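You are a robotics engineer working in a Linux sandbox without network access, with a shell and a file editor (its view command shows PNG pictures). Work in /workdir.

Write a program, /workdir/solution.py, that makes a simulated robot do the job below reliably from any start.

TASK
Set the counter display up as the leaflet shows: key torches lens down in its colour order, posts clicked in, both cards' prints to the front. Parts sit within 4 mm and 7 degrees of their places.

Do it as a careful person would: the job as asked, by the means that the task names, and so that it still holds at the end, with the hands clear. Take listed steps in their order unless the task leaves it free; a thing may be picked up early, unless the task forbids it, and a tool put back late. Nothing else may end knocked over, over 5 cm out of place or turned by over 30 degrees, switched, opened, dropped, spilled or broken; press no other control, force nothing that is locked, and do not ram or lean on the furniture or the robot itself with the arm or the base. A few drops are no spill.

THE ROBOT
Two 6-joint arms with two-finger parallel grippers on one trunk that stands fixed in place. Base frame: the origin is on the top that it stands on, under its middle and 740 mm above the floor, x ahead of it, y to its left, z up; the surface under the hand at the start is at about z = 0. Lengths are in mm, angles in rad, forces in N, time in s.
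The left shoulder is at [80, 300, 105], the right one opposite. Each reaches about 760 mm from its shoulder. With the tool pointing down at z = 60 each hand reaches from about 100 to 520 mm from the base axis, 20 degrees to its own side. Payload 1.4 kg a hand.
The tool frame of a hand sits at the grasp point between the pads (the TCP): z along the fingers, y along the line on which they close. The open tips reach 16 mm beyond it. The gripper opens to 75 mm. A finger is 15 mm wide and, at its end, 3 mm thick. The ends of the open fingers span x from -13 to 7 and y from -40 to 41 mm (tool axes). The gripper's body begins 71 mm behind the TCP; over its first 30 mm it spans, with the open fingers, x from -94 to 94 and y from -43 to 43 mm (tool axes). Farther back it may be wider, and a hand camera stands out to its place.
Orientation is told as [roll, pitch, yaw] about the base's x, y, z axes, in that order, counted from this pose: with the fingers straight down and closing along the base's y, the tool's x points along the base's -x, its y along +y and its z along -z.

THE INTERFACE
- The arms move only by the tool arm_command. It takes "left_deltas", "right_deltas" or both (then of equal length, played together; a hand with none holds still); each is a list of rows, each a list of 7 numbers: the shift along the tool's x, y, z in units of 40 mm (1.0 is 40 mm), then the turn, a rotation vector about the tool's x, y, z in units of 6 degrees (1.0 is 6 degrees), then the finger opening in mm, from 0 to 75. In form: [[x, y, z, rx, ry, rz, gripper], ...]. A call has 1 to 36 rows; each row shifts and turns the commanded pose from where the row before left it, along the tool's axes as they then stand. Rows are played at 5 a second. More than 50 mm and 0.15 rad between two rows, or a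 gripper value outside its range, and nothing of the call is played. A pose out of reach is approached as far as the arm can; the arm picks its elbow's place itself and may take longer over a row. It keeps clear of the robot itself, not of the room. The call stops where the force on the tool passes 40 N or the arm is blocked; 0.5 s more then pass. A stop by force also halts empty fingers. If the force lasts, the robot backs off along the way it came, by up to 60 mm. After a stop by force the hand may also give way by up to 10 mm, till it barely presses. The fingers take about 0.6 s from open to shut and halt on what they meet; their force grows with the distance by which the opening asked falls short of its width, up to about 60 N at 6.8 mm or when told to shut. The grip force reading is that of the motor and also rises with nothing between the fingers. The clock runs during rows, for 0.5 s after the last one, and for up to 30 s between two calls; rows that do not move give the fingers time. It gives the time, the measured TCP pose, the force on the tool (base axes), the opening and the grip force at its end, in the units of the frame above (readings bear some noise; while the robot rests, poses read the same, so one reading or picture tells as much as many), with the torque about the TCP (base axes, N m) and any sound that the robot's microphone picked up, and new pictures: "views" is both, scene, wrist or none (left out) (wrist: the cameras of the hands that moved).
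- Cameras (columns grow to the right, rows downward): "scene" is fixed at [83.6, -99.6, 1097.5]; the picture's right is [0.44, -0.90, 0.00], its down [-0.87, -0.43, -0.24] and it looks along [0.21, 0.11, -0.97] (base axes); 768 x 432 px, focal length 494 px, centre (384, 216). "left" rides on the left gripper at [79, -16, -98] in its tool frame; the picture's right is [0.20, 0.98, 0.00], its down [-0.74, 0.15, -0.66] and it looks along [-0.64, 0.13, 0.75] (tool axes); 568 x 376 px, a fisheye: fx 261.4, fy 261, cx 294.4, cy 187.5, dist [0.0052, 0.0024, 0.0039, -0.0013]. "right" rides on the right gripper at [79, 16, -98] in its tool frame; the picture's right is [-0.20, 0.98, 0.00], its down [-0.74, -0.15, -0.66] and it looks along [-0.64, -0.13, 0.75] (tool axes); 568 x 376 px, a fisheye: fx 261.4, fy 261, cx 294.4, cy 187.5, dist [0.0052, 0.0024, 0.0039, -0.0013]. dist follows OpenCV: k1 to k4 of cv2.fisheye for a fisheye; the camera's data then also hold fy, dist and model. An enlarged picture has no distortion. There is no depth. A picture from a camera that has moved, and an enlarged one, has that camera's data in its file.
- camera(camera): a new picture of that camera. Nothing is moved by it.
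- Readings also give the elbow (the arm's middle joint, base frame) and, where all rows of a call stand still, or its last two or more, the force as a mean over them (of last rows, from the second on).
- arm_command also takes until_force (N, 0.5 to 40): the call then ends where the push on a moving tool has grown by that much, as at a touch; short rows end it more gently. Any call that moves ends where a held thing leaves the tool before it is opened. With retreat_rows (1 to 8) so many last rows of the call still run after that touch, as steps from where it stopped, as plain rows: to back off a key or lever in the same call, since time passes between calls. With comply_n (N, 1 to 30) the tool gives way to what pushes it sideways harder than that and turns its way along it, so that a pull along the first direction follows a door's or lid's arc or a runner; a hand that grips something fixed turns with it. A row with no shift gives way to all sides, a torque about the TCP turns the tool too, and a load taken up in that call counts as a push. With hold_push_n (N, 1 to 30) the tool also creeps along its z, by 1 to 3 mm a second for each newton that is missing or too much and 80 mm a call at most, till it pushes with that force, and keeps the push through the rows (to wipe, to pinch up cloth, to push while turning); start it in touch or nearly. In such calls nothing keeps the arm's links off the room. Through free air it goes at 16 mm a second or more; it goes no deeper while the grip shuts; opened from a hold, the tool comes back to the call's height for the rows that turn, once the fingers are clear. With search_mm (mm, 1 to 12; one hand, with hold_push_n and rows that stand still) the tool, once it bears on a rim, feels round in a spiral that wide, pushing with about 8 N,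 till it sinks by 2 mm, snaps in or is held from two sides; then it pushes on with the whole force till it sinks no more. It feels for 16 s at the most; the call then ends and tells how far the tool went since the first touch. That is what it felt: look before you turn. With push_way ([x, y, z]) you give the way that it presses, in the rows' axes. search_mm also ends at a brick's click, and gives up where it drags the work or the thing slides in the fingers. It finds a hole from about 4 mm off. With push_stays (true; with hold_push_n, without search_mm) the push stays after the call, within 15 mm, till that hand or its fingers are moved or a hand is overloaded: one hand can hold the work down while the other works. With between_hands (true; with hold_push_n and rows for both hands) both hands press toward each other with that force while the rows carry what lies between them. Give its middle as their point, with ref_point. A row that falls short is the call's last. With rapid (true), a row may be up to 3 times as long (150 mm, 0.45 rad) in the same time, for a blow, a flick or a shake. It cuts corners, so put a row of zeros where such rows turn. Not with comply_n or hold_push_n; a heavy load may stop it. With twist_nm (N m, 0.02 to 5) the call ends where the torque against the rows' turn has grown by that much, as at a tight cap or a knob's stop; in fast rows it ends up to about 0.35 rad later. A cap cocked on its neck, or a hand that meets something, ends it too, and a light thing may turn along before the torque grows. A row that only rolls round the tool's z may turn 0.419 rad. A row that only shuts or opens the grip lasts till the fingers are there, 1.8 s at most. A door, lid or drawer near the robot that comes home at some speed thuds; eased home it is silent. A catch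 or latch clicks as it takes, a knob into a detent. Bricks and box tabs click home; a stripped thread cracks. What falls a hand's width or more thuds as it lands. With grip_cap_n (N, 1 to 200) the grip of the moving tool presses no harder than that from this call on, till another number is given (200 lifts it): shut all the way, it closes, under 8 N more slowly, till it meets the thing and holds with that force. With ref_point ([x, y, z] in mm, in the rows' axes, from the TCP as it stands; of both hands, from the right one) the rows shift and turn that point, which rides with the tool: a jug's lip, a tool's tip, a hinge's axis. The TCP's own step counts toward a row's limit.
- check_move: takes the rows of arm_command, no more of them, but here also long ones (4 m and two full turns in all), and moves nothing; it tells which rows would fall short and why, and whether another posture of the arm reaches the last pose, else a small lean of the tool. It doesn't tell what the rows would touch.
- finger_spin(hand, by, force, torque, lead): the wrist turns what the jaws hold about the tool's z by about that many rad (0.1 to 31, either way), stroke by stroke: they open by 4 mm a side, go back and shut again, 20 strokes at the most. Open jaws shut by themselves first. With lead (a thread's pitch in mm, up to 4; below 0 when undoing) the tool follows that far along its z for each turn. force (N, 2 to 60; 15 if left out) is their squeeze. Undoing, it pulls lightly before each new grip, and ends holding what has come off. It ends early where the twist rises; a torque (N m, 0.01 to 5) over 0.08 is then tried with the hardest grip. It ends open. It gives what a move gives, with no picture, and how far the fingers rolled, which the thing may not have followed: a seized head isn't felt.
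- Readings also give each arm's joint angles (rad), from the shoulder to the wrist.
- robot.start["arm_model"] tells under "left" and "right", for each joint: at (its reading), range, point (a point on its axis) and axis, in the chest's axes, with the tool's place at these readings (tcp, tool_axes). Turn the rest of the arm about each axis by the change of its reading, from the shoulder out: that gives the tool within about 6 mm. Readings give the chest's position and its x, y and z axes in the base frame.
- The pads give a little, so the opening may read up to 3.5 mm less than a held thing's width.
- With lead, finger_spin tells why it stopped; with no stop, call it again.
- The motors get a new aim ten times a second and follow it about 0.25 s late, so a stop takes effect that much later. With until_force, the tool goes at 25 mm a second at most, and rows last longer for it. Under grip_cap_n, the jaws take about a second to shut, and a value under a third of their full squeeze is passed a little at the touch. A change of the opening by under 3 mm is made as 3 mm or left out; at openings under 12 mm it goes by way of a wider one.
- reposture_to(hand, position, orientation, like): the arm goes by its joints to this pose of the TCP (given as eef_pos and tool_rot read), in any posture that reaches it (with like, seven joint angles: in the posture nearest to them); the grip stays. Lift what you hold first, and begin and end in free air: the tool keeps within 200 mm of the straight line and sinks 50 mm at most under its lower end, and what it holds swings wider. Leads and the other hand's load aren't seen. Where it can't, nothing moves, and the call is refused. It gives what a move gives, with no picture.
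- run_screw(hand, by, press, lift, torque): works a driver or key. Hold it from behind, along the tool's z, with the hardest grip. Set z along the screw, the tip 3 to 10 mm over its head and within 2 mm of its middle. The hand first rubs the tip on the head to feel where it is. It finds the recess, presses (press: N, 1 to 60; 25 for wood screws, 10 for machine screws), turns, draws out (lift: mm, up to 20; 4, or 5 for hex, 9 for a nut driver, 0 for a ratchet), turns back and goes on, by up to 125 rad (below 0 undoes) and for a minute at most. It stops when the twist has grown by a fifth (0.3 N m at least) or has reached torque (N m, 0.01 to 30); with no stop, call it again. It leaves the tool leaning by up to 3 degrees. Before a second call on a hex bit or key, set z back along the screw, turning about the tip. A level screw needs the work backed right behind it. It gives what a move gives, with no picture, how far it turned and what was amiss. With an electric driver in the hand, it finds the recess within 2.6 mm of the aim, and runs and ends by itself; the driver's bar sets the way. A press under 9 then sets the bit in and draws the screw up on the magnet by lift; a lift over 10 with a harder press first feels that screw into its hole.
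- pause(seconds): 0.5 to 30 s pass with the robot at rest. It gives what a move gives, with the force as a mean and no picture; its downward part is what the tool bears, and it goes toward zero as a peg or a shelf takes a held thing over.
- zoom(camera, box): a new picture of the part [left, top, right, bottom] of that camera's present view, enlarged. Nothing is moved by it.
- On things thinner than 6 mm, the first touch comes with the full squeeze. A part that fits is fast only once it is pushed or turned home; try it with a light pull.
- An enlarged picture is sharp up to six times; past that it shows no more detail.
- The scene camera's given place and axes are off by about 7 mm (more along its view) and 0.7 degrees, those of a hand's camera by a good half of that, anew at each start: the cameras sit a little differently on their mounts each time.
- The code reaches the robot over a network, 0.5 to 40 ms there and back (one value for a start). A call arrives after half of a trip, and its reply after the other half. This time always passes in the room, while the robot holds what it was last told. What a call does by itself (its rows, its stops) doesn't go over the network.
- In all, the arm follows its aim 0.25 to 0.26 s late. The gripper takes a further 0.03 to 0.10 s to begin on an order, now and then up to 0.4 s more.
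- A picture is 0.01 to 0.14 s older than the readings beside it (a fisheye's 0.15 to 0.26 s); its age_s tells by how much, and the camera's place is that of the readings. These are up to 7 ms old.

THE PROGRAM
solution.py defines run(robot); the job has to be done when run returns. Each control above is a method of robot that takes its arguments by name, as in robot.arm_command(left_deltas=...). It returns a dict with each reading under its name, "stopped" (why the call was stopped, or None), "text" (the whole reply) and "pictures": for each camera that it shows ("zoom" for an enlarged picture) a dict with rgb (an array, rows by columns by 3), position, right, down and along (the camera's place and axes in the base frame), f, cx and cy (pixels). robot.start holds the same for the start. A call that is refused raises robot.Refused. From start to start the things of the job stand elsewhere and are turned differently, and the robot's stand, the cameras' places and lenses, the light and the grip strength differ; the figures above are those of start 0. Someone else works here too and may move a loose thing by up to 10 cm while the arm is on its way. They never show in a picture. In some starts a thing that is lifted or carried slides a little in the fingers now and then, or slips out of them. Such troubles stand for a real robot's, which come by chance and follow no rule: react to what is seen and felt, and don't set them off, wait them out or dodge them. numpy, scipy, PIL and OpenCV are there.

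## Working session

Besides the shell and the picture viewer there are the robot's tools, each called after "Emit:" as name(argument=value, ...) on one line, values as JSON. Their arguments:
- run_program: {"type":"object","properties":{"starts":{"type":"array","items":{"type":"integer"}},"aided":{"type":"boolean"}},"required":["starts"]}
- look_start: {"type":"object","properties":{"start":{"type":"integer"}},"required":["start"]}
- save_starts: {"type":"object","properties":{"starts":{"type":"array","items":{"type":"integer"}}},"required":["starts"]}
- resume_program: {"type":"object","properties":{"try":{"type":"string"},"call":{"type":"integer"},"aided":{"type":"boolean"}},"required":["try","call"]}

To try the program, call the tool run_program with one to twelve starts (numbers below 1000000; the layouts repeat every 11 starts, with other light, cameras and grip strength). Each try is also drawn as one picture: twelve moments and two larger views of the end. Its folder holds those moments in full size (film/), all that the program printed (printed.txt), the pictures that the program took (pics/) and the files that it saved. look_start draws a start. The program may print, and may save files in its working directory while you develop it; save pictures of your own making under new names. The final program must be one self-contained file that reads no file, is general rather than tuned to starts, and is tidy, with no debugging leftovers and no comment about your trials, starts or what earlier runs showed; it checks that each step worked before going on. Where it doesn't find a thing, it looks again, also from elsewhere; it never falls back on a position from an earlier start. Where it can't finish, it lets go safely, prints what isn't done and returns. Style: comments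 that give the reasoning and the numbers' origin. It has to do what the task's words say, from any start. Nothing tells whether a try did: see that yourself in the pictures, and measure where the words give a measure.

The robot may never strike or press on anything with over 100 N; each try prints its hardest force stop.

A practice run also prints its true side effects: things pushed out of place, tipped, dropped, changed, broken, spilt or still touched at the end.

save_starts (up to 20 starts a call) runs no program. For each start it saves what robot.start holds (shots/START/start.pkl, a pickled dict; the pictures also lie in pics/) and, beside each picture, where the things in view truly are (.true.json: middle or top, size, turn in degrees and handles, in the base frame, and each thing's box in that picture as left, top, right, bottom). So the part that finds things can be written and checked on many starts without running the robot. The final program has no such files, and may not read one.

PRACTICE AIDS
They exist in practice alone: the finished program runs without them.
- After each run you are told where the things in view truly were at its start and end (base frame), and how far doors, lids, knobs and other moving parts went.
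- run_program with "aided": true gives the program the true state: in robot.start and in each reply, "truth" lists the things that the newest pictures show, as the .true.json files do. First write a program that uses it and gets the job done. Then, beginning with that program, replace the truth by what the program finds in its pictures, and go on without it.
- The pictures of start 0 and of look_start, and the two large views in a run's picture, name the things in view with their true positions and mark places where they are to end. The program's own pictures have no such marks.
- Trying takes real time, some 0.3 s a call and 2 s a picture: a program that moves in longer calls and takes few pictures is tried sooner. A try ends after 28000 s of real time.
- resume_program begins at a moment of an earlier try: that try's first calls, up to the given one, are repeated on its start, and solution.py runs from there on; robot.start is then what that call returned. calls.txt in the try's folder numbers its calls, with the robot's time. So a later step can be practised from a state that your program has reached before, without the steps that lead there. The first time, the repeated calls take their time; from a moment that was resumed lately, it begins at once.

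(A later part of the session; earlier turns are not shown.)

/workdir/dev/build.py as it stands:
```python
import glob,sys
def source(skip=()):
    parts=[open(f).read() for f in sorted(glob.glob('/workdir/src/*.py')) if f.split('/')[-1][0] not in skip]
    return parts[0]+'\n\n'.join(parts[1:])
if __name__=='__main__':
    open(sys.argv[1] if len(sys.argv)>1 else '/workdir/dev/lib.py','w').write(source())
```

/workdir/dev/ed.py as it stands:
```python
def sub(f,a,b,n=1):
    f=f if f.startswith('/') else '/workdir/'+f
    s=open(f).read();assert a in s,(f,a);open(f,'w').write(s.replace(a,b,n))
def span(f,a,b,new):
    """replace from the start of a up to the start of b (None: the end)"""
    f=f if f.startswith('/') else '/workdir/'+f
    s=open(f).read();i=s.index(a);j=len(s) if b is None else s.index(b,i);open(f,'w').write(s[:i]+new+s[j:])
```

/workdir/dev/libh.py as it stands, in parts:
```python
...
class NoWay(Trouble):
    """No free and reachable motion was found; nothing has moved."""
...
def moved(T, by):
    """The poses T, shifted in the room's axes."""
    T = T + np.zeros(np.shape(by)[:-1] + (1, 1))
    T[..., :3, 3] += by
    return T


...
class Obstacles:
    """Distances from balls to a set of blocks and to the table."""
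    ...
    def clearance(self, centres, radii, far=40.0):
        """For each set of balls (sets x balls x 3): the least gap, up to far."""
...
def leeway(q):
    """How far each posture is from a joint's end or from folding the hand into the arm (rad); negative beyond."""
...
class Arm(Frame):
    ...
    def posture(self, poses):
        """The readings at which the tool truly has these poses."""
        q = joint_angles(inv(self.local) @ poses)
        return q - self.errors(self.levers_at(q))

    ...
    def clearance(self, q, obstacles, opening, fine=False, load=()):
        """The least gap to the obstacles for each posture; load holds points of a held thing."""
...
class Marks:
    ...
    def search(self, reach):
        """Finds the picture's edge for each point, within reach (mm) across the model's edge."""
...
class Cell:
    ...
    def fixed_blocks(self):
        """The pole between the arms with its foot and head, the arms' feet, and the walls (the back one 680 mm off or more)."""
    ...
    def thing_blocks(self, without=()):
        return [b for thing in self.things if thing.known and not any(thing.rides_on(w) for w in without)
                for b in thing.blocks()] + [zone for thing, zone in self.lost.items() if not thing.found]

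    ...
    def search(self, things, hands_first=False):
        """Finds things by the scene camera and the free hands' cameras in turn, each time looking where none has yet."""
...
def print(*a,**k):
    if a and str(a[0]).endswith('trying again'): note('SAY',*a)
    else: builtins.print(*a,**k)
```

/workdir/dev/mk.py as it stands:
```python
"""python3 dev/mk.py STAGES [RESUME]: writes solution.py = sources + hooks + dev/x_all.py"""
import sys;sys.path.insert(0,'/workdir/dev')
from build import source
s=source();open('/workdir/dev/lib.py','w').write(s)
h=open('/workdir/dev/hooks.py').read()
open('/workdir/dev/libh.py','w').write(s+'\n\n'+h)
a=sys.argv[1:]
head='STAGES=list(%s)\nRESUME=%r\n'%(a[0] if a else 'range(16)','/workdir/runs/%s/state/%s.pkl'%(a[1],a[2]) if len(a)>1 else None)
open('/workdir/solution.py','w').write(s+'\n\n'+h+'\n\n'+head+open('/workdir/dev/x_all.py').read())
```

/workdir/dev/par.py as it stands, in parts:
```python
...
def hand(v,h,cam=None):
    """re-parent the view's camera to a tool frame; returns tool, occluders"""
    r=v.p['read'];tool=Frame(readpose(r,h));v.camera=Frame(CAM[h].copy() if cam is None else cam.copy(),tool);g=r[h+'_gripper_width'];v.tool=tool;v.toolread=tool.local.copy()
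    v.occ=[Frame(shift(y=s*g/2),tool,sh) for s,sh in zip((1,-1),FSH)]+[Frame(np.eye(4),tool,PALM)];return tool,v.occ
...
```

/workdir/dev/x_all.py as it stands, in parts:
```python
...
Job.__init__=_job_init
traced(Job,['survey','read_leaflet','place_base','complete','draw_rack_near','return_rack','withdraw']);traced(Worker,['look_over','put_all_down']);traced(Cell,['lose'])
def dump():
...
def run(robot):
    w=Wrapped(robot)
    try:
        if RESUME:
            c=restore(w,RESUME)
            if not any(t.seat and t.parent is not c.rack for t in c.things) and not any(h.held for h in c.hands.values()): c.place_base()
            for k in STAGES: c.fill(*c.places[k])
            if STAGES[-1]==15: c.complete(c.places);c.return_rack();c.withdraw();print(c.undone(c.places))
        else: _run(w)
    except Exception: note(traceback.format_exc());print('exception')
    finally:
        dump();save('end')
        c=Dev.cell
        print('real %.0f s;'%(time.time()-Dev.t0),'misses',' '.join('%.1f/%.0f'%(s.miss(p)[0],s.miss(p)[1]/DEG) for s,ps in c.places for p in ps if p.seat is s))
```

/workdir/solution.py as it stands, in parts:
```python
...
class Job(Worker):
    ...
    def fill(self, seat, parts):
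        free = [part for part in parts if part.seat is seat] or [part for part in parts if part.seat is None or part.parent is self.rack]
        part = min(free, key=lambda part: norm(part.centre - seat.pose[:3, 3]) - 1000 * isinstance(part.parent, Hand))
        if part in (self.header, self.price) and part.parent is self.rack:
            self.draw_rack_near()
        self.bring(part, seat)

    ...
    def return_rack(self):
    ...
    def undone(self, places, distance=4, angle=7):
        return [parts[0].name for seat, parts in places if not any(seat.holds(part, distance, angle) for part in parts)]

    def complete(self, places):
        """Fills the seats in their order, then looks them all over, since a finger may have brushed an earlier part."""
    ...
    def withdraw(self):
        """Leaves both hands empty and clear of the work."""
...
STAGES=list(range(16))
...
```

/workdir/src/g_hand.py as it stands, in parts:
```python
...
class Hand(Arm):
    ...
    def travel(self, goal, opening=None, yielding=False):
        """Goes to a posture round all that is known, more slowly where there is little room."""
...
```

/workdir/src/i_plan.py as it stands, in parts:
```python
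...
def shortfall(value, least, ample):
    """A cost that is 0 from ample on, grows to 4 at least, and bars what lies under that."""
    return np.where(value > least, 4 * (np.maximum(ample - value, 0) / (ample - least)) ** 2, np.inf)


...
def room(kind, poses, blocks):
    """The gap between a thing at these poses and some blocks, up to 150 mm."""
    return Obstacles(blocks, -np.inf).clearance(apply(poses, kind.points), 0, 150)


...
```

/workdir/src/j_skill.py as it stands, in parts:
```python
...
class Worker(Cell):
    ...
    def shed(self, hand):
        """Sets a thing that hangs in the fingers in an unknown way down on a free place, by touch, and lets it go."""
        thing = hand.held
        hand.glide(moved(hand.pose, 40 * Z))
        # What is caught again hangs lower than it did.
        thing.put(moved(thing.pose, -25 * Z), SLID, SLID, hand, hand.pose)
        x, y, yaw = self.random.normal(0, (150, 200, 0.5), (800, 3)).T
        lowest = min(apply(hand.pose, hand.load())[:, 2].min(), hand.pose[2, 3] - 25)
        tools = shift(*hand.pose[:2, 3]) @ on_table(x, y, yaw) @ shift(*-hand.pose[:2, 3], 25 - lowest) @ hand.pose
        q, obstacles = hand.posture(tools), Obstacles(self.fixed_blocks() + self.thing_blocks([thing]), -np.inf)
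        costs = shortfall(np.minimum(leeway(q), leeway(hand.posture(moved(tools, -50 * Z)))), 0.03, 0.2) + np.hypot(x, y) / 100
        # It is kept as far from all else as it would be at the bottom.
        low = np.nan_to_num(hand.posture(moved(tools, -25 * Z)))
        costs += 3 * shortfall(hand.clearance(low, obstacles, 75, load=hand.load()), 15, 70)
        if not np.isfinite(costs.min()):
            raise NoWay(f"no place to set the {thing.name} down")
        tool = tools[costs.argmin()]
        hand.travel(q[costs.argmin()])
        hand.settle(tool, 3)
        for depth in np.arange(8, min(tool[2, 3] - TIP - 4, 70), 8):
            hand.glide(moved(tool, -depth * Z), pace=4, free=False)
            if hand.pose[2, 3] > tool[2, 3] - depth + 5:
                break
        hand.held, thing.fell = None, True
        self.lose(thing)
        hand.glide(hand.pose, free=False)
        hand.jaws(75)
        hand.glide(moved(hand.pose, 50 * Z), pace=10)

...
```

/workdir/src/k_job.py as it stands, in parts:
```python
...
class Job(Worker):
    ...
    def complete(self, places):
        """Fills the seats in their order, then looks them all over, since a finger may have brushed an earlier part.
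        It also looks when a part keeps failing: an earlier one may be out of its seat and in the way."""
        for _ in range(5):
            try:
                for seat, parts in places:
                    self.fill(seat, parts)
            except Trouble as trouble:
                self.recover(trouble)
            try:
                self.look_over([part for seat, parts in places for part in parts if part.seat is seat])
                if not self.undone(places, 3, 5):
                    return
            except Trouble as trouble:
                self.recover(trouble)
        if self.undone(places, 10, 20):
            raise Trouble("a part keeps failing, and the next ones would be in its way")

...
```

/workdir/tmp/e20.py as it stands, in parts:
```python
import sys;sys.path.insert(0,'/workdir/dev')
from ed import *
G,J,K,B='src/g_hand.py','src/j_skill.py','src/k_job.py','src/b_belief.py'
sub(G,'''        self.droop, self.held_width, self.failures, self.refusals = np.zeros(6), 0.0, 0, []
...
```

```bash
cd /workdir && cat > tmp/e20b.py <<'E'
import sys;sys.path.insert(0,'/workdir/dev')
from ed import *
G,J,K,B='src/g_hand.py','src/j_skill.py','src/k_job.py','src/b_belief.py'
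span(J,'        q, obstacles = hand.posture(tools), Obstacles(self.fixed_blocks() + self.thing_blocks([thing]), -np.inf)','        if not np.isfinite(costs.min()):\n            raise NoWay(f"no place to set','''        q, blocks = hand.posture(np.array([tools, moved(tools, -50 * Z)])), self.fixed_blocks() + self.thing_blocks([thing])
        costs = shortfall(leeway(q).min(0), 0.03, 0.2) + np.hypot(x, y) / 100
        costs += shortfall(hand.clearance(np.nan_to_num(q[1]), Obstacles(blocks, -np.inf), 75), 10, 30)
        costs += 3 * shortfall(room(thing.kind, moved(tools @ thing.local, -25 * Z), blocks), 20, 100)
''')
sub(J,'hand.travel(q[costs.argmin()])','hand.travel(q[0, costs.argmin()])')
sub(K,'for part in parts if part.seat is seat])\n                if not self.undone','for part in parts if part.seat is seat and part.known])\n                if not self.undone')
E
python3 tmp/e20b.py; python3 - <<'E'
import glob,re
out=[]
for f in glob.glob('/workdir/runs/0[45]*_start*/log.txt'):
    cur={}
    for l in open(f):
        m=re.search(r'glide (\w+) .* open ([\d.]+)',l)
        if '> let_go' in l or '> grip' in l:
            s=l.split()[-1] if 'let_go' in l else l.split('> grip ')[1].split()[0]
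            v=cur.pop(s,[])
            if v: out.append((max(v)-min(v),v[0],min(v),max(v),f[14:28]))
        if m and float(m[2])<4: cur.setdefault(m[1],[]).append(float(m[2]))
out.sort(reverse=True);print(len(out));[print(o) for o in out[:12]];print(sorted(set(round(o[1],1) for o in out)))
E
grep -n "emptied" dev/*.py | grep -v "^dev/lib"
```

```text
148
(0.3999999999999999, 2.4, 2.0, 2.4, '048_start190/l')
(0.30000000000000027, 2.4, 2.4, 2.7, '048_start186/l')
(0.30000000000000027, 2.3, 2.3, 2.6, '041_start23/lo')
(0.19999999999999973, 2.4, 2.2, 2.4, '048_start188/l')
(0.19999999999999973, 2.3, 2.1, 2.3, '048_start182/l')
(0.0, 3.2, 3.2, 3.2, '047_start2002/')
(0.0, 2.6, 2.6, 2.6, '041_start22/lo')
(0.0, 2.6, 2.6, 2.6, '041_start22/lo')
(0.0, 2.5, 2.5, 2.5, '051_start202/l')
(0.0, 2.5, 2.5, 2.5, '051_start202/l')
(0.0, 2.5, 2.5, 2.5, '051_start199/l')
(0.0, 2.5, 2.5, 2.5, '051_start199/l')
[0.0, 1.9, 2.0, 2.1, 2.2, 2.3, 2.4, 2.5, 2.6, 3.2]
```

```bash
cd /workdir && python3 - <<'E'
import sys;sys.path.insert(0,'dev')
from ed import *
sub('dev/x_all.py','''            for k in STAGES: c.fill(*c.places[k])
            if STAGES[-1]==15: c.complete(c.places);c.return_rack();c.withdraw();print(c.undone(c.places))
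''','''            for h in c.hands.values(): h.__dict__.setdefault('slipped',False)
            for t in c.things: t.__dict__.setdefault('troubles',0)
            for n in sorted({2,10,STAGES[-1]+1}):
                if STAGES[0]<n<=STAGES[-1]+1: c.complete(c.places[:n])
            if STAGES[-1]==15: c.return_rack();c.withdraw()
            print(c.undone(c.places))
''')
sub('dev/x_all.py',"['look_over','put_all_down']","['look_over','put_all_down','shed','after_slip','start_afresh']")
E
python3 dev/mk.py "range(0,2)" 051_start194 143 && echo "LIMIT=1500" >> solution.py && python3 -c "import runpy;runpy.run_path('solution.py')" && echo ok
```

```text
ok
```

Emit:
resume_program(try="051_start194", call=143)

```text
start 194: the program ran to its end; ended at 259 s after 59 calls; force stops 0; side effects: none; picture: runs/052_start194/film.png
truly, at the start (base frame, mm): display base middle [270.0, -238.0, 15.0], turned -92.0 degrees; low step middle [29.0, -484.0, 12.0], turned -54.0 degrees; key torch middle [421.0, -8.0, 11.0], turned 89.0 degrees; key torch middle [123.0, -103.0, 11.0], turned 96.0 degrees; key torch middle [422.0, 186.0, 11.0], turned 89.0 degrees; key torch middle [127.0, 22.0, 11.0], turned 112.0 degrees; tall step middle [275.0, -489.0, 24.0], turned -68.0 degrees; key torch middle [240.0, 1.0, 11.0], turned 89.0 degrees; key torch middle [328.0, 139.0, 11.0], turned 46.0 degrees; key torch middle [165.0, 196.0, 11.0], turned 96.0 degrees; key torch middle [327.0, -55.0, 11.0], turned 54.0 degrees; post cap middle [437.0, 74.0, 8.0], turned 68.0 degrees; post cap middle [451.0, -163.0, 8.0], turned 35.0 degrees; header card middle [480.0, -438.0, 36.0], turned -116.0 degrees; price card middle [434.0, -415.0, 23.0], turned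 -116.0 degrees; display post middle [477.0, -326.0, 84.0], turned -116.0 degrees
truly, at the end (base frame, mm): display base middle [302.0, -277.0, 15.0], turned -26.0 degrees; low step middle [290.0, -303.0, 22.0], turned -26.0 degrees; key torch middle [421.0, -8.0, 11.0], turned 89.0 degrees; key torch middle [123.0, -103.0, 11.0], turned 96.0 degrees; key torch middle [422.0, 186.0, 11.0], turned 89.0 degrees; key torch middle [127.0, 22.0, 11.0], turned 112.0 degrees; tall step middle [311.0, -258.0, 34.0], turned -26.0 degrees; key torch middle [240.0, 1.0, 11.0], turned 89.0 degrees; key torch middle [328.0, 139.0, 11.0], turned 46.0 degrees; key torch middle [165.0, 196.0, 11.0], turned 96.0 degrees; key torch middle [327.0, -55.0, 11.0], turned 54.0 degrees; post cap middle [437.0, 74.0, 8.0], turned 68.0 degrees; post cap middle [451.0, -163.0, 8.0], turned 35.0 degrees; header card middle [480.0, -438.0, 36.0], turned -116.0 degrees; price card middle [434.0, -415.0, 23.0], turned -116.0 degrees; display post middle [478.0, -326.0, 84.0], turned -116.0 degrees
['green torch', 'purple torch', 'red torch', 'yellow torch', 'red torch', 'yellow torch', 'green torch', 'purple torch', 'post', 'post', 'header card', 'cap', 'cap', 'price card']
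real 156 s; misses 0.3/0 0.4/0
```

```bash
cd /workdir && grep -v "  fit " runs/052_start194/log.txt | cut -c1-200 | head -60
```

```text
[77 c143 80s] > complete
[77 c143 80s] DONE low step miss 0.3 0.1 
[77 c143 80s] PLAN tall step right set in cost 0.0 at (274 -484 27 | 0 -0 112) 
[77 c143 80s] > set_in right
[77 c145 85s]   >> arm_command stopped in row 14 (right hand): the held thing left the tool; the commanded pose is now the measured one ['stopped in row 14 (right hand): the held thing left the tool; 
[77 c145 85s] < set_in TROUBLE the tall step has slipped in the right hand
[77 c145 85s] SAY the tall step has slipped in the right hand; trying again
[77 c145 85s] > after_slip right
[78 c147 89s]   UNSEEN tall step
[78 c147 89s] > shed right
[78 c148 90s]     glide right (318 -286 129 | 178 12 145) miss [-0.1  0.3 -1. ] 0.3 F [0.8, -0.6, -2.3] open 32.6
[78 c150 93s]     glide right (220 -550 74 | 178 11 132) miss [-1.2  0.7 -0.7] 0.3 F [-0.1, -0.8, -0.3] open 32.6
[78 c151 94s]     glide right (220 -550 66 | 178 11 132) miss [ 0.2  1.2 -0.2] 0.2 F [-1.7, 2.6, -0.5] open 32.6
[78 c152 95s]     glide right (220 -550 58 | 178 11 132) miss [-0.5 -0.7  0.2] 0.2 F [-0.7, 0.8, -0.8] open 32.6
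[78 c153 96s]     glide right (220 -550 50 | 178 11 132) miss [ 0.5 -0.5  7.4] 0.2 F [0.1, -0.2, 5.6] open 32.6
[78 c153 96s] > lose tall step
[78 c154 96s]     glide right (221 -551 57 | 178 11 132) miss [-0.8  0.2  0.6] 0.2 F [-0.3, 0.5, -0.7] open 32.6
[78 c156 98s]     glide right (220 -551 109 | 178 11 132) miss [-0.5  0.4  1.8] 0.3 F [1.7, -3.3, 0.8] open 75.0
[86 c166 108s]   rec right tall step [ 218. -578.   24.] True match 0.90 colour 0.90 (217 -573 -0 | -0 0 85)
[86 c166 108s] > look_over
[87 c168 111s] PLAN tall step right take cost 1.0 at (217 -573 -0 | -0 0 85) (5 0 29 | 180 24 0)
[87 c168 111s] > take right tall step
[87 c168 111s] > grip right tall step
[88 c171 114s]     glide right (218 -568 54 | 180 24 85) miss [0.8 0.1 0.8] 0.3 F [0.2, -0.6, 0.5] open 52.0
[89 c173 116s]     glide right (218 -568 29 | 180 24 85) miss [-0.1 -0.8 -1. ] 0.4 F [-0.3, 0.9, 2.4] open 52.0
[89 c174 116s]     glide right (218 -568 29 | 180 24 85) miss [ 0.1  1.3 -0.7] 0.3 F [0.9, -0.7, -0.8] open 52.0
[89 c175 116s]     glide right (218 -568 29 | 180 24 85) miss [ 0.4  1.1 -0.5] 0.4 F [-0.7, 0.7, -0.1] open 52.0
[89 c176 116s]     glide right (218 -568 29 | 180 24 85) miss [ 0.1 -0.1 -0. ] 0.2 F [0.9, -0.1, 0.3] open 52.0
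[89 c178 118s]     glide right (218 -568 59 | 180 24 85) miss [-1.4  3.3 -4.8] 1.0 F [0.2, -0.4, -1.8] open 39.6
[90 c179 119s] STATE 179
[90 c179 120s] PLAN tall step right set in cost 0.7 at (217 -570 25 | 1 -1 85) 
[90 c179 120s] > set_in right
[92 c183 127s]     glide right (305 -253 53 | -180 24 154) miss [-1.2 -1.1  0.2] 0.2 F [0.4, -0.5, 0.5] open 39.6
[92 c183 127s] > second_eye right
[92 c184 132s] > lower right
[92 c185 133s]     glide right (305 -253 49 | -180 24 154) miss [-0.4  0.5 -0.8] 0.4 F [0.0, 0.1, 0.0] open 39.6
[94 c188 136s]     glide right (305 -253 46 | -180 24 154) miss [-0.1  0.2 -0.6] 0.3 F [1.8, 0.5, 0.5] open 39.6
[96 c191 140s]     glide right (305 -253 36 | -180 24 154) miss [0.  0.6 2. ] 0.3 F [-2.3, -0.5, 4.0] open 39.6
[96 c191 140s] < lower True
[96 c191 140s] > let_go right
[96 c192 142s]     glide right (305 -252 38 | -180 24 154) miss [-0.   0.4  0.6] 0.3 F [-1.0, -2.4, -2.4] open 39.6
[96 c194 144s]     glide right (306 -252 89 | -180 24 154) miss [1. 1. 1.] 0.1 F [-0.7, -0.4, -0.6] open 48.6
[98 c196 146s] STATE 196
[98 c196 146s] DONE tall step miss 0.3 0.2 
[98 c196 146s] > look_over
[102 c202 156s] leaflet True (499 -29 0 | -0 -0 -90) 
[102 c202 156s] rack True (434 -413 0 | -0 -0 -116) 
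[102 c202 156s] base True (301 -274 -0 | -0 -0 -26) 
[102 c202 156s] tall step True (310 -255 10 | -0 -0 -26) 
[102 c202 156s] low step True (288 -301 10 | -0 -0 -26) 
[102 c202 156s] red torch True (390 -11 13 | 101 -75 90) 
[102 c202 156s] yellow torch True (93 -110 13 | 101 -75 96) 
[102 c202 156s] green torch True (208 -2 13 | 101 -75 89) 
[102 c202 156s] purple torch True (101 7 13 | 101 -75 112) 
[102 c202 156s] red torch True (134 188 13 | 101 -75 96) 
[102 c202 156s] yellow torch True (298 -40 13 | 101 -75 54) 
[102 c202 156s] green torch True (389 182 13 | 101 -75 89) 
[102 c202 156s] purple torch True (301 158 13 | 101 -75 46) 
[102 c202 156s] cap True (450 -160 0 | -0 0 35) 
[102 c202 156s] cap True (435 77 -0 | -0 0 68) 
```

```bash
cd /workdir && python3 dev/mk.py && echo "LIMIT=4200" >> solution.py && python3 -c "import runpy;runpy.run_path('solution.py')" && echo ok; grep -h "SAY.*has left\|SAY.*left the tool" runs/0{3[5-9],4[0-6],48,49,5[01]}_start*/log.txt | sed 's/.*SAY//' | sort | uniq -c | sort -rn; ls -d runs/0{3[5-9],4[0-6],48,49,5[01]}_start*/log.txt | wc -l; grep -h "has left" runs/04[26]_start*/printed.txt | sort | uniq -c; du -sh runs
```

```text
ok
     20  the tall step has left the right hand; trying again
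     17  the post has left the right hand; trying again
     17  the low step has left the right hand; trying again
      7  the red torch has left the left hand; trying again
      5  the purple torch has left the left hand; trying again
      5  the price card has left the right hand; trying again
      5  the header card has left the right hand; trying again
      2  the yellow torch has left the left hand; trying again
      2  the low step has left the left hand; trying again
      2  the green torch has left the left hand; trying again
      1  the yellow torch has left the right hand; trying again
      1  the tall step has left the left hand; trying again
      1  the right arm stopped short: stopped in row 14 (right hand): the held thing left the tool; the commanded pose is now the measured one; trying again
      1  the purple torch has left the right hand; trying again
      1  the post has left the left hand; trying again
      1  the left arm stopped short: stopped in row 3 (left hand): the held thing left the tool; the commanded pose is now the measured one; trying again
      1  the left arm stopped short: stopped in row 1 (left hand): the held thing left the tool; the commanded pose is now the measured one; trying again
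124
      1 the green torch has left the left hand; trying again
      1 the purple torch has left the left hand; trying again
      2 the yellow torch has left the right hand; trying again
37G	runs
```

Emit:
run_program(starts=[206,207,208,209,210,211,212,213,214,215,216,217])

```text
start 206: the program ran to its end; ended at 1668 s after 870 calls; force stops 0; side effects: none; picture: runs/053_start206/film.png
truly, at the start (base frame, mm): display base middle [288.0, -79.0, 15.0], turned 169.0 degrees; low step middle [171.0, -371.0, 12.0], turned -87.0 degrees; key torch middle [361.0, 180.0, 11.0], turned 81.0 degrees; key torch middle [122.0, 70.0, 11.0], turned 46.0 degrees; key torch middle [324.0, 327.0, 11.0], turned 65.0 degrees; key torch middle [163.0, 242.0, 11.0], turned 75.0 degrees; tall step middle [244.0, -401.0, 24.0], turned 88.0 degrees; key torch middle [229.0, 96.0, 11.0], turned 97.0 degrees; key torch middle [443.0, 155.0, 11.0], turned 82.0 degrees; key torch middle [226.0, 346.0, 11.0], turned 59.0 degrees; key torch middle [318.0, 58.0, 11.0], turned 95.0 degrees; post cap middle [384.0, 255.0, 8.0], turned 169.0 degrees; post cap middle [426.0, 62.0, 8.0], turned 149.0 degrees; header card middle [421.0, -400.0, 36.0], turned -114.0 degrees; price card middle [373.0, -379.0, 23.0], turned -114.0 degrees; display post middle [414.0, -287.0, 84.0], turned -114.0 degrees
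truly, at the end (base frame, mm): display base middle [312.0, -125.0, 15.0], turned 15.0 degrees; low step middle [320.0, -153.0, 22.0], turned -165.0 degrees; key torch middle [361.0, 180.0, 11.0], turned 81.0 degrees; key torch middle [122.0, 70.0, 11.0], turned 46.0 degrees; key torch middle [324.0, 327.0, 11.0], turned 65.0 degrees; key torch middle [163.0, 242.0, 11.0], turned 75.0 degrees; tall step middle [306.0, -104.0, 34.0], turned -165.0 degrees; key torch middle [443.0, 155.0, 11.0], turned 82.0 degrees; key torch middle [226.0, 346.0, 11.0], turned 59.0 degrees; key torch middle [318.0, 58.0, 11.0], turned 96.0 degrees; post cap middle [384.0, 255.0, 8.0], turned 169.0 degrees; post cap middle [426.0, 62.0, 8.0], turned 149.0 degrees; header card middle [421.0, -400.0, 36.0], turned -114.0 degrees; price card middle [373.0, -379.0, 23.0], turned -114.0 degrees; display post middle [414.0, -287.0, 84.0], turned -114.0 degrees; display post middle [333.0, -470.0, 84.0], turned -114.0 degrees
Stopped: a part keeps failing, and the next ones would be in its way.
Not in place: low step, tall step, green torch, purple torch, red torch, yellow torch, red torch, yellow torch, green torch, purple torch, post, post, header card, cap, cap, price card
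real 2520 s; misses 0.4/1 0.7/1

start 207: the program ran to its end; ended at 1236 s after 874 calls; force stops 0; side effects: none; picture: runs/053_start207/film.png
truly, at the start (base frame, mm): display base middle [385.0, 217.0, 15.0], turned -85.0 degrees; low step middle [140.0, 146.0, 12.0], turned -152.0 degrees; key torch middle [380.0, 482.0, 11.0], turned 66.0 degrees; key torch middle [240.0, 392.0, 11.0], turned 104.0 degrees; key torch middle [409.0, 624.0, 11.0], turned 107.0 degrees; key torch middle [277.0, 543.0, 11.0], turned 80.0 degrees; tall step middle [239.0, -143.0, 24.0], turned -40.0 degrees; key torch middle [238.0, 472.0, 11.0], turned 96.0 degrees; key torch middle [380.0, 548.0, 11.0], turned 79.0 degrees; key torch middle [309.0, 652.0, 11.0], turned 91.0 degrees; key torch middle [363.0, 409.0, 11.0], turned 86.0 degrees; post cap middle [209.0, 313.0, 8.0], turned 92.0 degrees; post cap middle [220.0, 607.0, 8.0], turned 128.0 degrees; header card middle [521.0, -47.0, 36.0], turned -70.0 degrees; price card middle [472.0, -65.0, 23.0], turned -70.0 degrees; display post middle [437.0, 29.0, 84.0], turned -70.0 degrees
truly, at the end (base frame, mm): display base middle [246.0, -54.0, 15.0], turned -94.0 degrees; low step middle [217.0, -52.0, 22.0], turned 86.0 degrees; key torch middle [265.0, -80.0, 74.0], turned -96.0 degrees; key torch middle [262.0, -127.0, 74.0], turned -96.0 degrees; key torch middle [214.0, -76.0, 50.0], turned -96.0 degrees; key torch middle [268.0, -32.0, 74.0], turned -96.0 degrees; tall step middle [267.0, -56.0, 34.0], turned 86.0 degrees; key torch middle [272.0, 16.0, 74.0], turned -96.0 degrees; key torch middle [211.0, -124.0, 50.0], turned -95.0 degrees; key torch middle [221.0, 19.0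, 50.0], turned -95.0 degrees; key torch middle [218.0, -28.0, 50.0], turned -95.0 degrees; post cap middle [312.0, 42.0, 165.0], turned -94.0 degrees; post cap middle [299.0, -158.0, 165.0], turned 86.0 degrees; header card middle [306.0, -58.0, 125.0], turned -94.0 degrees; price card middle [183.0, -50.0, 27.0], turned -94.0 degrees; display post middle [312.0, 42.0, 88.0], turned -95.0 degrees
The display is set up.
real 1904 s; misses 0.7/0 0.4/0 0.6/1 0.9/1 0.7/2 0.9/1 0.9/1 0.9/1 0.9/1 0.7/1 0.1/0 0.1/0 0.2/0 0.5/0 0.4/0 0.7/0

start 208: the program ran to its end; ended at 1241 s after 883 calls; force stops 0; side effects: none; picture: runs/053_start208/film.png
truly, at the start (base frame, mm): display base middle [340.0, -273.0, 15.0], turned 27.0 degrees; low step middle [80.0, -477.0, 12.0], turned 159.0 degrees; key torch middle [389.0, -13.0, 11.0], turned 79.0 degrees; key torch middle [265.0, -100.0, 11.0], turned 69.0 degrees; key torch middle [413.0, 156.0, 11.0], turned 100.0 degrees; key torch middle [287.0, 39.0, 11.0], turned 77.0 degrees; tall step middle [355.0, -537.0, 24.0], turned -116.0 degrees; key torch middle [269.0, -25.0, 11.0], turned 73.0 degrees; key torch middle [447.0, 64.0, 11.0], turned 77.0 degrees; key torch middle [280.0, 107.0, 11.0], turned 77.0 degrees; key torch middle [401.0, -106.0, 11.0], turned 89.0 degrees; post cap middle [151.0, 85.0, 8.0], turned 50.0 degrees; post cap middle [153.0, -76.0, 8.0], turned 133.0 degrees; header card middle [610.0, -525.0, 36.0], turned -109.0 degrees; price card middle [561.0, -508.0, 23.0], turned -109.0 degrees; display post middle [593.0, -414.0, 84.0], turned -109.0 degrees
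truly, at the end (base frame, mm): display base middle [364.0, -295.0, 15.0], turned -20.0 degrees; low step middle [355.0, -323.0, 22.0], turned -20.0 degrees; key torch middle [394.0, -285.0, 74.0], turned -22.0 degrees; key torch middle [333.0, -315.0, 50.0], turned -22.0 degrees; key torch middle [378.0, -330.0, 50.0], turned -23.0 degrees; key torch middle [349.0, -269.0, 74.0], turned -22.0 degrees; tall step middle [372.0, -276.0, 34.0], turned 160.0 degrees; key torch middle [304.0, -253.0, 74.0], turned -21.0 degrees; key torch middle [423.0, -347.0, 50.0], turned -22.0 degrees; key torch middle [288.0, -299.0, 50.0], turned -22.0 degrees; key torch middle [439.0, -301.0, 74.0], turned -22.0 degrees; post cap middle [479.0, -274.0, 165.0], turned -20.0 degrees; post cap middle [291.0, -206.0, 165.0], turned -20.0 degrees; header card middle [385.0, -240.0, 125.0], turned -20.0 degrees; price card middle [344.0, -355.0, 27.0], turned -20.0 degrees; display post middle [290.0, -206.0, 88.0], turned -19.0 degrees
The display is set up.
real 1786 s; misses 0.5/0 0.5/0 0.6/1 0.4/1 0.6/2 0.2/1 1.0/0 0.4/1 0.7/1 0.6/2 0.0/0 0.0/0 0.6/0 0.5/0 0.4/0 0.4/0

start 209: the program ran to its end; ended at 1104 s after 776 calls; force stops 0; side effects: none; picture: runs/053_start209/film.png
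truly, at the start (base frame, mm): display base middle [355.0, -84.0, 15.0], turned 93.0 degrees; low step middle [602.0, -240.0, 12.0], turned 94.0 degrees; key torch middle [373.0, 182.0, 11.0], turned 66.0 degrees; key torch middle [186.0, 28.0, 11.0], turned 61.0 degrees; key torch middle [480.0, 201.0, 11.0], turned 98.0 degrees; key torch middle [259.0, 244.0, 11.0], turned 87.0 degrees; tall step middle [206.0, -347.0, 24.0], turned -81.0 degrees; key torch middle [262.0, 103.0, 11.0], turned 89.0 degrees; key torch middle [394.0, 289.0, 11.0], turned 69.0 degrees; key torch middle [233.0, 332.0, 11.0], turned 88.0 degrees; key torch middle [408.0, 95.0, 11.0], turned 95.0 degrees; post cap middle [479.0, -34.0, 8.0], turned -23.0 degrees; post cap middle [181.0, 134.0, 8.0], turned -72.0 degrees; header card middle [466.0, -356.0, 36.0], turned -82.0 degrees; price card middle [415.0, -363.0, 23.0], turned -82.0 degrees; display post middle [401.0, -264.0, 84.0], turned -82.0 degrees
truly, at the end (base frame, mm): display base middle [288.0, -97.0, 15.0], turned 14.0 degrees; low step middle [296.0, -125.0, 22.0], turned -166.0 degrees; key torch middle [307.0, -72.0, 74.0], turned 12.0 degrees; key torch middle [320.0, -119.0, 50.0], turned 11.0 degrees; key torch middle [261.0, -83.0, 74.0], turned 12.0 degrees; tall step middle [284.0, -77.0, 34.0], turned 14.0 degrees; key torch middle [215.0, -95.0, 74.0], turned 12.0 degrees; key torch middle [366.0, -108.0, 50.0], turned 12.0 degrees; key torch middle [227.0, -143.0, 50.0], turned 12.0 degrees; key torch middle [354.0, -60.0, 74.0], turned 12.0 degrees; post cap middle [371.0, -15.0, 165.0], turned 14.0 degrees; header card middle [274.0, -39.0, 125.0], turned 14.0 degrees; price card middle [304.0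, -158.0, 27.0], turned 14.0 degrees; display post middle [371.0, -15.0, 88.0], turned 14.0 degrees; card stand middle [438.0, -360.0, 14.0], turned -82.0 degrees
The display is set up.
real 1660 s; misses 1.0/0 0.6/0 0.9/1 0.8/1 0.5/1 0.7/1 0.3/1 0.8/1 0.6/1 0.4/1 0.0/0 0.1/0 0.5/0 0.3/0 0.3/0 0.7/0

start 210: the program ran to its end; ended at 1197 s after 848 calls; force stops 0; side effects: none; picture: runs/053_start210/film.png
truly, at the start (base frame, mm): display base middle [362.0, -108.0, 15.0], turned 4.0 degrees; low step middle [107.0, -107.0, 12.0], turned -86.0 degrees; key torch middle [478.0, 150.0, 11.0], turned 90.0 degrees; key torch middle [186.0, 78.0, 11.0], turned 93.0 degrees; key torch middle [406.0, 331.0, 11.0], turned 71.0 degrees; key torch middle [195.0, 231.0, 11.0], turned 60.0 degrees; tall step middle [220.0, -460.0, 24.0], turned -103.0 degrees; key torch middle [290.0, 183.0, 11.0], turned 69.0 degrees; key torch middle [414.0, 254.0, 11.0], turned 75.0 degrees; key torch middle [299.0, 342.0, 11.0], turned 35.0 degrees; key torch middle [485.0, 37.0, 11.0], turned 107.0 degrees; post cap middle [480.0, 284.0, 8.0], turned 47.0 degrees; post cap middle [311.0, 57.0, 8.0], turned -121.0 degrees; header card middle [586.0, -257.0, 36.0], turned -92.0 degrees; price card middle [534.0, -256.0, 23.0], turned -92.0 degrees; display post middle [537.0, -156.0, 84.0], turned -92.0 degrees
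truly, at the end (base frame, mm): display base middle [318.0, -133.0, 15.0], turned 2.0 degrees; low step middle [320.0, -162.0, 22.0], turned 2.0 degrees; key torch middle [343.0, -112.0, 74.0], turned 0.0 degrees; key torch middle [297.0, -163.0, 50.0], turned 0.0 degrees; key torch middle [344.0, -162.0, 50.0], turned 0.0 degrees; key torch middle [294.0, -113.0, 74.0], turned 0.0 degrees; tall step middle [318.0, -112.0, 34.0], turned 2.0 degrees; key torch middle [246.0, -116.0, 74.0], turned 0.0 degrees; key torch middle [392.0, -160.0, 50.0], turned 0.0 degrees; key torch middle [248.0, -165.0, 50.0], turned 0.0 degrees; key torch middle [390.0, -110.0, 74.0], turned 1.0 degrees; post cap middle [416.0, -70.0, 165.0], turned 2.0 degrees; post cap middle [216.0, -77.0, 165.0], turned 2.0 degrees; header card middle [316.0, -74.0, 125.0], turned 2.0 degrees; price card middle [321.0, -196.0, 27.0], turned 2.0 degrees; display post middle [216.0, -77.0, 88.0], turned 3.0 degrees
The display is set up.
real 1897 s; misses 0.6/0 0.4/0 0.4/1 0.5/1 0.7/1 0.3/1 0.5/1 0.2/1 0.3/1 0.8/1 0.0/0 0.1/0 0.2/0 0.5/0 0.4/0 1.2/0

start 211: the program ran to its end; ended at 1408 s after 961 calls; force stops 0; side effects: none; picture: runs/053_start211/film.png
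truly, at the start (base frame, mm): display base middle [269.0, -273.0, 15.0], turned -12.0 degrees; low step middle [99.0, -493.0, 12.0], turned -46.0 degrees; key torch middle [418.0, -14.0, 11.0], turned 77.0 degrees; key torch middle [280.0, -130.0, 11.0], turned 101.0 degrees; key torch middle [384.0, 110.0, 11.0], turned 71.0 degrees; key torch middle [254.0, 39.0, 11.0], turned 77.0 degrees; tall step middle [432.0, -525.0, 24.0], turned -66.0 degrees; key torch middle [157.0, -66.0, 11.0], turned 98.0 degrees; key torch middle [407.0, 47.0, 11.0], turned 81.0 degrees; key torch middle [206.0, 118.0, 11.0], turned 95.0 degrees; key torch middle [385.0, -117.0, 11.0], turned 108.0 degrees; post cap middle [301.0, 196.0, 8.0], turned 16.0 degrees; post cap middle [452.0, 111.0, 8.0], turned 66.0 degrees; header card middle [581.0, -475.0, 36.0], turned -93.0 degrees; price card middle [529.0, -472.0, 23.0], turned -93.0 degrees; display post middle [534.0, -372.0, 84.0], turned -93.0 degrees
truly, at the end (base frame, mm): display base middle [337.0, -276.0, 15.0], turned -4.0 degrees; low step middle [335.0, -305.0, 22.0], turned -4.0 degrees; key torch middle [362.0, -256.0, 74.0], turned -5.0 degrees; key torch middle [311.0, -303.0, 50.0], turned -6.0 degrees; key torch middle [358.0, -306.0, 50.0], turned -6.0 degrees; key torch middle [314.0, -253.0, 74.0], turned -6.0 degrees; tall step middle [338.0, -255.0, 34.0], turned -4.0 degrees; key torch middle [266.0, -250.0, 74.0], turned -5.0 degrees; key torch middle [406.0, -309.0, 50.0], turned -6.0 degrees; key torch middle [263.0, -300.0, 50.0], turned -5.0 degrees; key torch middle [410.0, -260.0, 74.0], turned -6.0 degrees; post cap middle [441.0, -224.0, 165.0], turned -4.0 degrees; post cap middle [241.0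, -211.0, 165.0], turned -4.0 degrees; header card middle [340.0, -217.0, 125.0], turned -4.0 degrees; price card middle [333.0, -339.0, 27.0], turned -4.0 degrees; display post middle [241.0, -211.0, 88.0], turned -4.0 degrees
The display is set up.
real 2020 s; misses 0.8/0 0.9/0 0.5/1 0.7/1 0.6/1 0.8/1 0.8/0 0.7/1 0.5/1 0.9/1 0.1/0 0.1/0 0.9/0 0.5/0 0.4/0 0.6/0

start 212: the program ran to its end; ended at 1084 s after 780 calls; force stops 0; side effects: none; picture: runs/053_start212/film.png
truly, at the start (base frame, mm): display base middle [278.0, -273.0, 15.0], turned -54.0 degrees; low step middle [569.0, -508.0, 12.0], turned 91.0 degrees; key torch middle [384.0, -24.0, 11.0], turned 74.0 degrees; key torch middle [284.0, -87.0, 11.0], turned 84.0 degrees; key torch middle [469.0, 136.0, 11.0], turned 32.0 degrees; key torch middle [164.0, 26.0, 11.0], turned 69.0 degrees; tall step middle [171.0, -471.0, 24.0], turned -178.0 degrees; key torch middle [283.0, 18.0, 11.0], turned 61.0 degrees; key torch middle [469.0, -29.0, 11.0], turned 89.0 degrees; key torch middle [335.0, 132.0, 11.0], turned 47.0 degrees; key torch middle [406.0, -95.0, 11.0], turned 84.0 degrees; post cap middle [100.0, -105.0, 8.0], turned 120.0 degrees; post cap middle [483.0, -137.0, 8.0], turned -82.0 degrees; header card middle [463.0, -568.0, 36.0], turned -94.0 degrees; price card middle [411.0, -564.0, 23.0], turned -94.0 degrees; display post middle [418.0, -465.0, 84.0], turned -94.0 degrees
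truly, at the end (base frame, mm): display base middle [341.0, -277.0, 15.0], turned -15.0 degrees; low step middle [335.0, -305.0, 22.0], turned 165.0 degrees; key torch middle [370.0, -264.0, 74.0], turned -17.0 degrees; key torch middle [312.0, -299.0, 50.0], turned -17.0 degrees; key torch middle [358.0, -312.0, 50.0], turned -16.0 degrees; key torch middle [404.0, -323.0, 50.0], turned -17.0 degrees; tall step middle [347.0, -257.0, 34.0], turned 165.0 degrees; key torch middle [278.0, -239.0, 74.0], turned -16.0 degrees; key torch middle [324.0, -252.0, 74.0], turned -16.0 degrees; key torch middle [266.0, -287.0, 50.0], turned -17.0 degrees; key torch middle [417.0, -275.0, 74.0], turned -16.0 degrees; post cap middle [260.0, -195.0, 165.0], turned 166.0 degrees; post cap middle [453.0, -245.0, 165.0], turned 165.0 degrees; header card middle [357.0, -220.0, 125.0], turned -15.0 degrees; price card middle [326.0, -337.0, 27.0], turned -15.0 degrees; display post middle [260.0, -195.0, 88.0], turned -15.0 degrees
The display is set up.
real 1661 s; misses 0.6/0 0.7/0 0.7/1 0.9/1 0.5/1 0.8/1 0.6/1 0.5/1 0.5/2 1.3/1 0.1/0 0.0/0 0.5/0 0.3/0 0.5/0 0.6/0

start 213: the program ran to its end; ended at 1340 s after 908 calls; force stops 0; side effects: none; picture: runs/053_start213/film.png
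truly, at the start (base frame, mm): display base middle [182.0, 107.0, 15.0], turned 83.0 degrees; low step middle [261.0, -107.0, 12.0], turned -20.0 degrees; key torch middle [406.0, 386.0, 11.0], turned 75.0 degrees; key torch middle [382.0, 200.0, 11.0], turned 82.0 degrees; key torch middle [401.0, 516.0, 11.0], turned 63.0 degrees; key torch middle [194.0, 345.0, 11.0], turned 71.0 degrees; tall step middle [398.0, 60.0, 24.0], turned -158.0 degrees; key torch middle [287.0, 396.0, 11.0], turned 92.0 degrees; key torch middle [385.0, 448.0, 11.0], turned 81.0 degrees; key torch middle [206.0, 487.0, 11.0], turned 75.0 degrees; key torch middle [403.0, 316.0, 11.0], turned 59.0 degrees; post cap middle [572.0, 38.0, 8.0], turned 120.0 degrees; post cap middle [233.0, 570.0, 8.0], turned 64.0 degrees; header card middle [489.0, -168.0, 36.0], turned -90.0 degrees; price card middle [437.0, -169.0, 23.0], turned -90.0 degrees; display post middle [437.0, -69.0, 84.0], turned -90.0 degrees
truly, at the end (base frame, mm): display base middle [263.0, -169.0, 15.0], turned 10.0 degrees; low step middle [268.0, -198.0, 22.0], turned -170.0 degrees; key torch middle [284.0, -145.0, 74.0], turned 8.0 degrees; key torch middle [331.0, -137.0, 74.0], turned 7.0 degrees; key torch middle [291.0, -195.0, 50.0], turned 7.0 degrees; key torch middle [237.0, -153.0, 74.0], turned 8.0 degrees; tall step middle [260.0, -149.0, 34.0], turned -170.0 degrees; key torch middle [190.0, -161.0, 74.0], turned 8.0 degrees; key torch middle [339.0, -187.0, 50.0], turned 7.0 degrees; key torch middle [197.0, -211.0, 50.0], turned 7.0 degrees; key torch middle [244.0, -203.0, 50.0], turned 7.0 degrees; post cap middle [155.0, -128.0, 165.0], turned 10.0 degrees; post cap middle [352.0, -95.0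, 165.0], turned 9.0 degrees; header card middle [254.0, -111.0, 125.0], turned 10.0 degrees; display post middle [155.0, -128.0, 88.0], turned 10.0 degrees; display post middle [352.0, -94.0, 88.0], turned 9.0 degrees
The display is set up.
real 2192 s; misses 0.7/1 0.5/0 0.8/0 0.6/1 0.9/1 0.3/2 0.6/1 0.7/1 0.2/2 0.6/1 0.1/0 0.1/0 0.4/0 0.4/0 0.4/0 0.7/0

start 214: the program ran to its end; ended at 2022 s after 1536 calls; force stops 0; side effects: none; picture: runs/053_start214/film.png
truly, at the start (base frame, mm): display base middle [261.0, -278.0, 15.0], turned -126.0 degrees; low step middle [145.0, -503.0, 12.0], turned -33.0 degrees; key torch middle [413.0, -17.0, 11.0], turned 75.0 degrees; key torch middle [303.0, -100.0, 11.0], turned 79.0 degrees; key torch middle [411.0, 154.0, 11.0], turned 48.0 degrees; key torch middle [285.0, 48.0, 11.0], turned 81.0 degrees; tall step middle [347.0, -541.0, 24.0], turned -97.0 degrees; key torch middle [291.0, -27.0, 11.0], turned 76.0 degrees; key torch middle [372.0, 81.0, 11.0], turned 79.0 degrees; key torch middle [187.0, 67.0, 11.0], turned 61.0 degrees; key torch middle [399.0, -101.0, 11.0], turned 74.0 degrees; post cap middle [440.0, -253.0, 8.0], turned -86.0 degrees; post cap middle [122.0, -89.0, 8.0], turned 95.0 degrees; header card middle [534.0, -541.0, 36.0], turned -61.0 degrees; price card middle [488.0, -566.0, 23.0], turned -61.0 degrees; display post middle [440.0, -478.0, 84.0], turned -61.0 degrees
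truly, at the end (base frame, mm): display base middle [325.0, -207.0, 15.0], turned 1.0 degrees; low step middle [325.0, -236.0, 22.0], turned -179.0 degrees; key torch middle [348.0, -185.0, 74.0], turned -2.0 degrees; key torch middle [301.0, -236.0, 50.0], turned -1.0 degrees; key torch middle [350.0, -235.0, 50.0], turned -1.0 degrees; key torch middle [300.0, -186.0, 74.0], turned -1.0 degrees; tall step middle [324.0, -186.0, 34.0], turned 1.0 degrees; key torch middle [252.0, -187.0, 74.0], turned 0.0 degrees; key torch middle [397.0, -234.0, 50.0], turned -1.0 degrees; key torch middle [253.0, -237.0, 50.0], turned -1.0 degrees; key torch middle [396.0, -184.0, 74.0], turned -1.0 degrees; post cap middle [424.0, -146.0, 165.0], turned 1.0 degrees; post cap middle [224.0, -151.0, 165.0], turned 180.0 degrees; header card middle [324.0, -149.0, 125.0], turned 1.0 degrees; price card middle [327.0, -270.0, 27.0], turned 1.0 degrees; display post middle [224.0, -151.0, 88.0], turned 1.0 degrees
The display is set up.
real 2812 s; misses 1.5/2 1.1/1 0.9/1 1.3/2 1.6/3 1.0/1 0.7/3 1.7/5 1.6/2 1.2/1 0.8/1 0.8/1 1.6/1 0.7/1 1.7/1 1.9/1

start 215: the program ran to its end; ended at 1285 s after 902 calls; force stops 0; side effects: none; picture: runs/053_start215/film.png
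truly, at the start (base frame, mm): display base middle [358.0, -270.0, 15.0], turned 164.0 degrees; low step middle [138.0, -498.0, 12.0], turned 130.0 degrees; key torch middle [369.0, -13.0, 11.0], turned 83.0 degrees; key torch middle [281.0, -110.0, 11.0], turned 71.0 degrees; key torch middle [408.0, 148.0, 11.0], turned 96.0 degrees; key torch middle [225.0, 41.0, 11.0], turned 81.0 degrees; tall step middle [349.0, -521.0, 24.0], turned 68.0 degrees; key torch middle [264.0, -33.0, 11.0], turned 84.0 degrees; key torch middle [468.0, 13.0, 11.0], turned 98.0 degrees; key torch middle [337.0, 68.0, 11.0], turned 74.0 degrees; key torch middle [385.0, -118.0, 11.0], turned 102.0 degrees; post cap middle [129.0, -225.0, 8.0], turned 156.0 degrees; post cap middle [383.0, 246.0, 8.0], turned 77.0 degrees; header card middle [539.0, -538.0, 36.0], turned -103.0 degrees; price card middle [489.0, -526.0, 23.0], turned -103.0 degrees; display post middle [512.0, -429.0, 84.0], turned -103.0 degrees
truly, at the end (base frame, mm): display base middle [365.0, -286.0, 15.0], turned -165.0 degrees; low step middle [357.0, -258.0, 22.0], turned -165.0 degrees; key torch middle [348.0, -312.0, 74.0], turned -168.0 degrees; key torch middle [300.0, -325.0, 74.0], turned -168.0 degrees; key torch middle [334.0, -264.0, 50.0], turned -167.0 degrees; key torch middle [287.0, -276.0, 50.0], turned -166.0 degrees; tall step middle [370.0, -306.0, 34.0], turned -165.0 degrees; key torch middle [440.0, -288.0, 74.0], turned -168.0 degrees; key torch middle [394.0, -300.0, 74.0], turned -167.0 degrees; key torch middle [427.0, -239.0, 50.0], turned -167.0 degrees; key torch middle [381.0, -252.0, 50.0], turned -166.0 degrees; post cap middle [477.0, -318.0, 165.0], turned -165.0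 degrees; post cap middle [283.0, -369.0, 165.0], turned 15.0 degrees; header card middle [381.0, -343.0, 125.0], turned -165.0 degrees; price card middle [350.0, -225.0, 27.0], turned -166.0 degrees; display post middle [477.0, -317.0, 88.0], turned -165.0 degrees
The display is set up.
real 1903 s; misses 0.5/1 0.5/0 0.5/1 0.4/2 0.6/2 0.8/1 0.6/2 0.7/1 0.3/1 0.9/1 0.1/0 0.1/0 0.6/0 0.4/0 0.5/0 0.7/0

start 216: the program ran to its end; ended at 1223 s after 850 calls; force stops 0; side effects: none; picture: runs/053_start216/film.png
truly, at the start (base frame, mm): display base middle [270.0, -238.0, 15.0], turned -92.0 degrees; low step middle [29.0, -484.0, 12.0], turned -54.0 degrees; key torch middle [421.0, -8.0, 11.0], turned 89.0 degrees; key torch middle [123.0, -103.0, 11.0], turned 96.0 degrees; key torch middle [422.0, 186.0, 11.0], turned 89.0 degrees; key torch middle [127.0, 22.0, 11.0], turned 112.0 degrees; tall step middle [275.0, -489.0, 24.0], turned -68.0 degrees; key torch middle [240.0, 1.0, 11.0], turned 89.0 degrees; key torch middle [328.0, 139.0, 11.0], turned 46.0 degrees; key torch middle [165.0, 196.0, 11.0], turned 96.0 degrees; key torch middle [327.0, -55.0, 11.0], turned 54.0 degrees; post cap middle [437.0, 74.0, 8.0], turned 68.0 degrees; post cap middle [451.0, -163.0, 8.0], turned 35.0 degrees; header card middle [480.0, -438.0, 36.0], turned -116.0 degrees; price card middle [433.0, -415.0, 23.0], turned -116.0 degrees; display post middle [478.0, -325.0, 84.0], turned -116.0 degrees
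truly, at the end (base frame, mm): display base middle [298.0, -252.0, 15.0], turned -19.0 degrees; low step middle [289.0, -280.0, 22.0], turned 161.0 degrees; key torch middle [327.0, -240.0, 74.0], turned -21.0 degrees; key torch middle [266.0, -272.0, 50.0], turned -21.0 degrees; key torch middle [311.0, -287.0, 50.0], turned -23.0 degrees; key torch middle [282.0, -224.0, 74.0], turned -21.0 degrees; tall step middle [304.0, -232.0, 34.0], turned -19.0 degrees; key torch middle [236.0, -209.0, 74.0], turned -20.0 degrees; key torch middle [357.0, -303.0, 50.0], turned -21.0 degrees; key torch middle [221.0, -257.0, 50.0], turned -22.0 degrees; key torch middle [373.0, -255.0, 74.0], turned -20.0 degrees; post cap middle [412.0, -228.0, 165.0], turned -18.0 degrees; post cap middle [222.0, -164.0, 165.0], turned 161.0 degrees; header card middle [318.0, -196.0, 125.0], turned -19.0 degrees; price card middle [278.0, -312.0, 27.0], turned -19.0 degrees; display post middle [222.0, -164.0, 88.0], turned -19.0 degrees
The display is set up.
real 1914 s; misses 0.4/0 0.4/0 0.6/1 0.5/1 0.4/1 1.2/1 0.9/1 0.9/0 0.7/0 0.6/1 0.0/0 0.0/0 0.6/0 0.6/0 0.3/0 0.7/0

start 217: the program ran to its end; ended at 1381 s after 889 calls; force stops 0; side effects: none; picture: runs/053_start217/film.png
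truly, at the start (base frame, mm): display base middle [288.0, -79.0, 15.0], turned 169.0 degrees; low step middle [171.0, -371.0, 12.0], turned -87.0 degrees; key torch middle [361.0, 180.0, 11.0], turned 81.0 degrees; key torch middle [122.0, 70.0, 11.0], turned 46.0 degrees; key torch middle [324.0, 327.0, 11.0], turned 65.0 degrees; key torch middle [163.0, 242.0, 11.0], turned 75.0 degrees; tall step middle [244.0, -401.0, 24.0], turned 88.0 degrees; key torch middle [229.0, 96.0, 11.0], turned 97.0 degrees; key torch middle [443.0, 155.0, 11.0], turned 82.0 degrees; key torch middle [226.0, 346.0, 11.0], turned 59.0 degrees; key torch middle [318.0, 58.0, 11.0], turned 95.0 degrees; post cap middle [384.0, 255.0, 8.0], turned 169.0 degrees; post cap middle [426.0, 62.0, 8.0], turned 149.0 degrees; header card middle [421.0, -399.0, 36.0], turned -114.0 degrees; price card middle [373.0, -378.0, 23.0], turned -114.0 degrees; display post middle [414.0, -286.0, 84.0], turned -114.0 degrees
truly, at the end (base frame, mm): display base middle [342.0, -145.0, 15.0], turned -136.0 degrees; low step middle [323.0, -125.0, 22.0], turned 44.0 degrees; key torch middle [340.0, -178.0, 74.0], turned -138.0 degrees; key torch middle [340.0, -108.0, 50.0], turned -137.0 degrees; key torch middle [306.0, -141.0, 50.0], turned -138.0 degrees; key torch middle [271.0, -174.0, 50.0], turned -138.0 degrees; tall step middle [357.0, -160.0, 34.0], turned -136.0 degrees; key torch middle [409.0, -110.0, 74.0], turned -138.0 degrees; key torch middle [375.0, -144.0, 74.0], turned -138.0 degrees; key torch middle [374.0, -75.0, 50.0], turned -138.0 degrees; key torch middle [306.0, -210.0, 74.0], turned -138.0 degrees; post cap middle [312.0, -257.0, 165.0], turned 44.0 degrees;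 post cap middle [455.0, -118.0, 165.0], turned -136.0 degrees; header card middle [383.0, -188.0, 125.0], turned -136.0 degrees; price card middle [299.0, -100.0, 27.0], turned -136.0 degrees; display post middle [455.0, -118.0, 88.0], turned -136.0 degrees
The display is set up.
real 2103 s; misses 0.5/0 0.3/0 0.5/1 0.4/2 0.4/1 0.7/1 0.6/2 0.9/1 0.8/0 0.8/1 0.1/0 0.1/0 0.5/1 0.4/0 0.2/0 0.9/0
```

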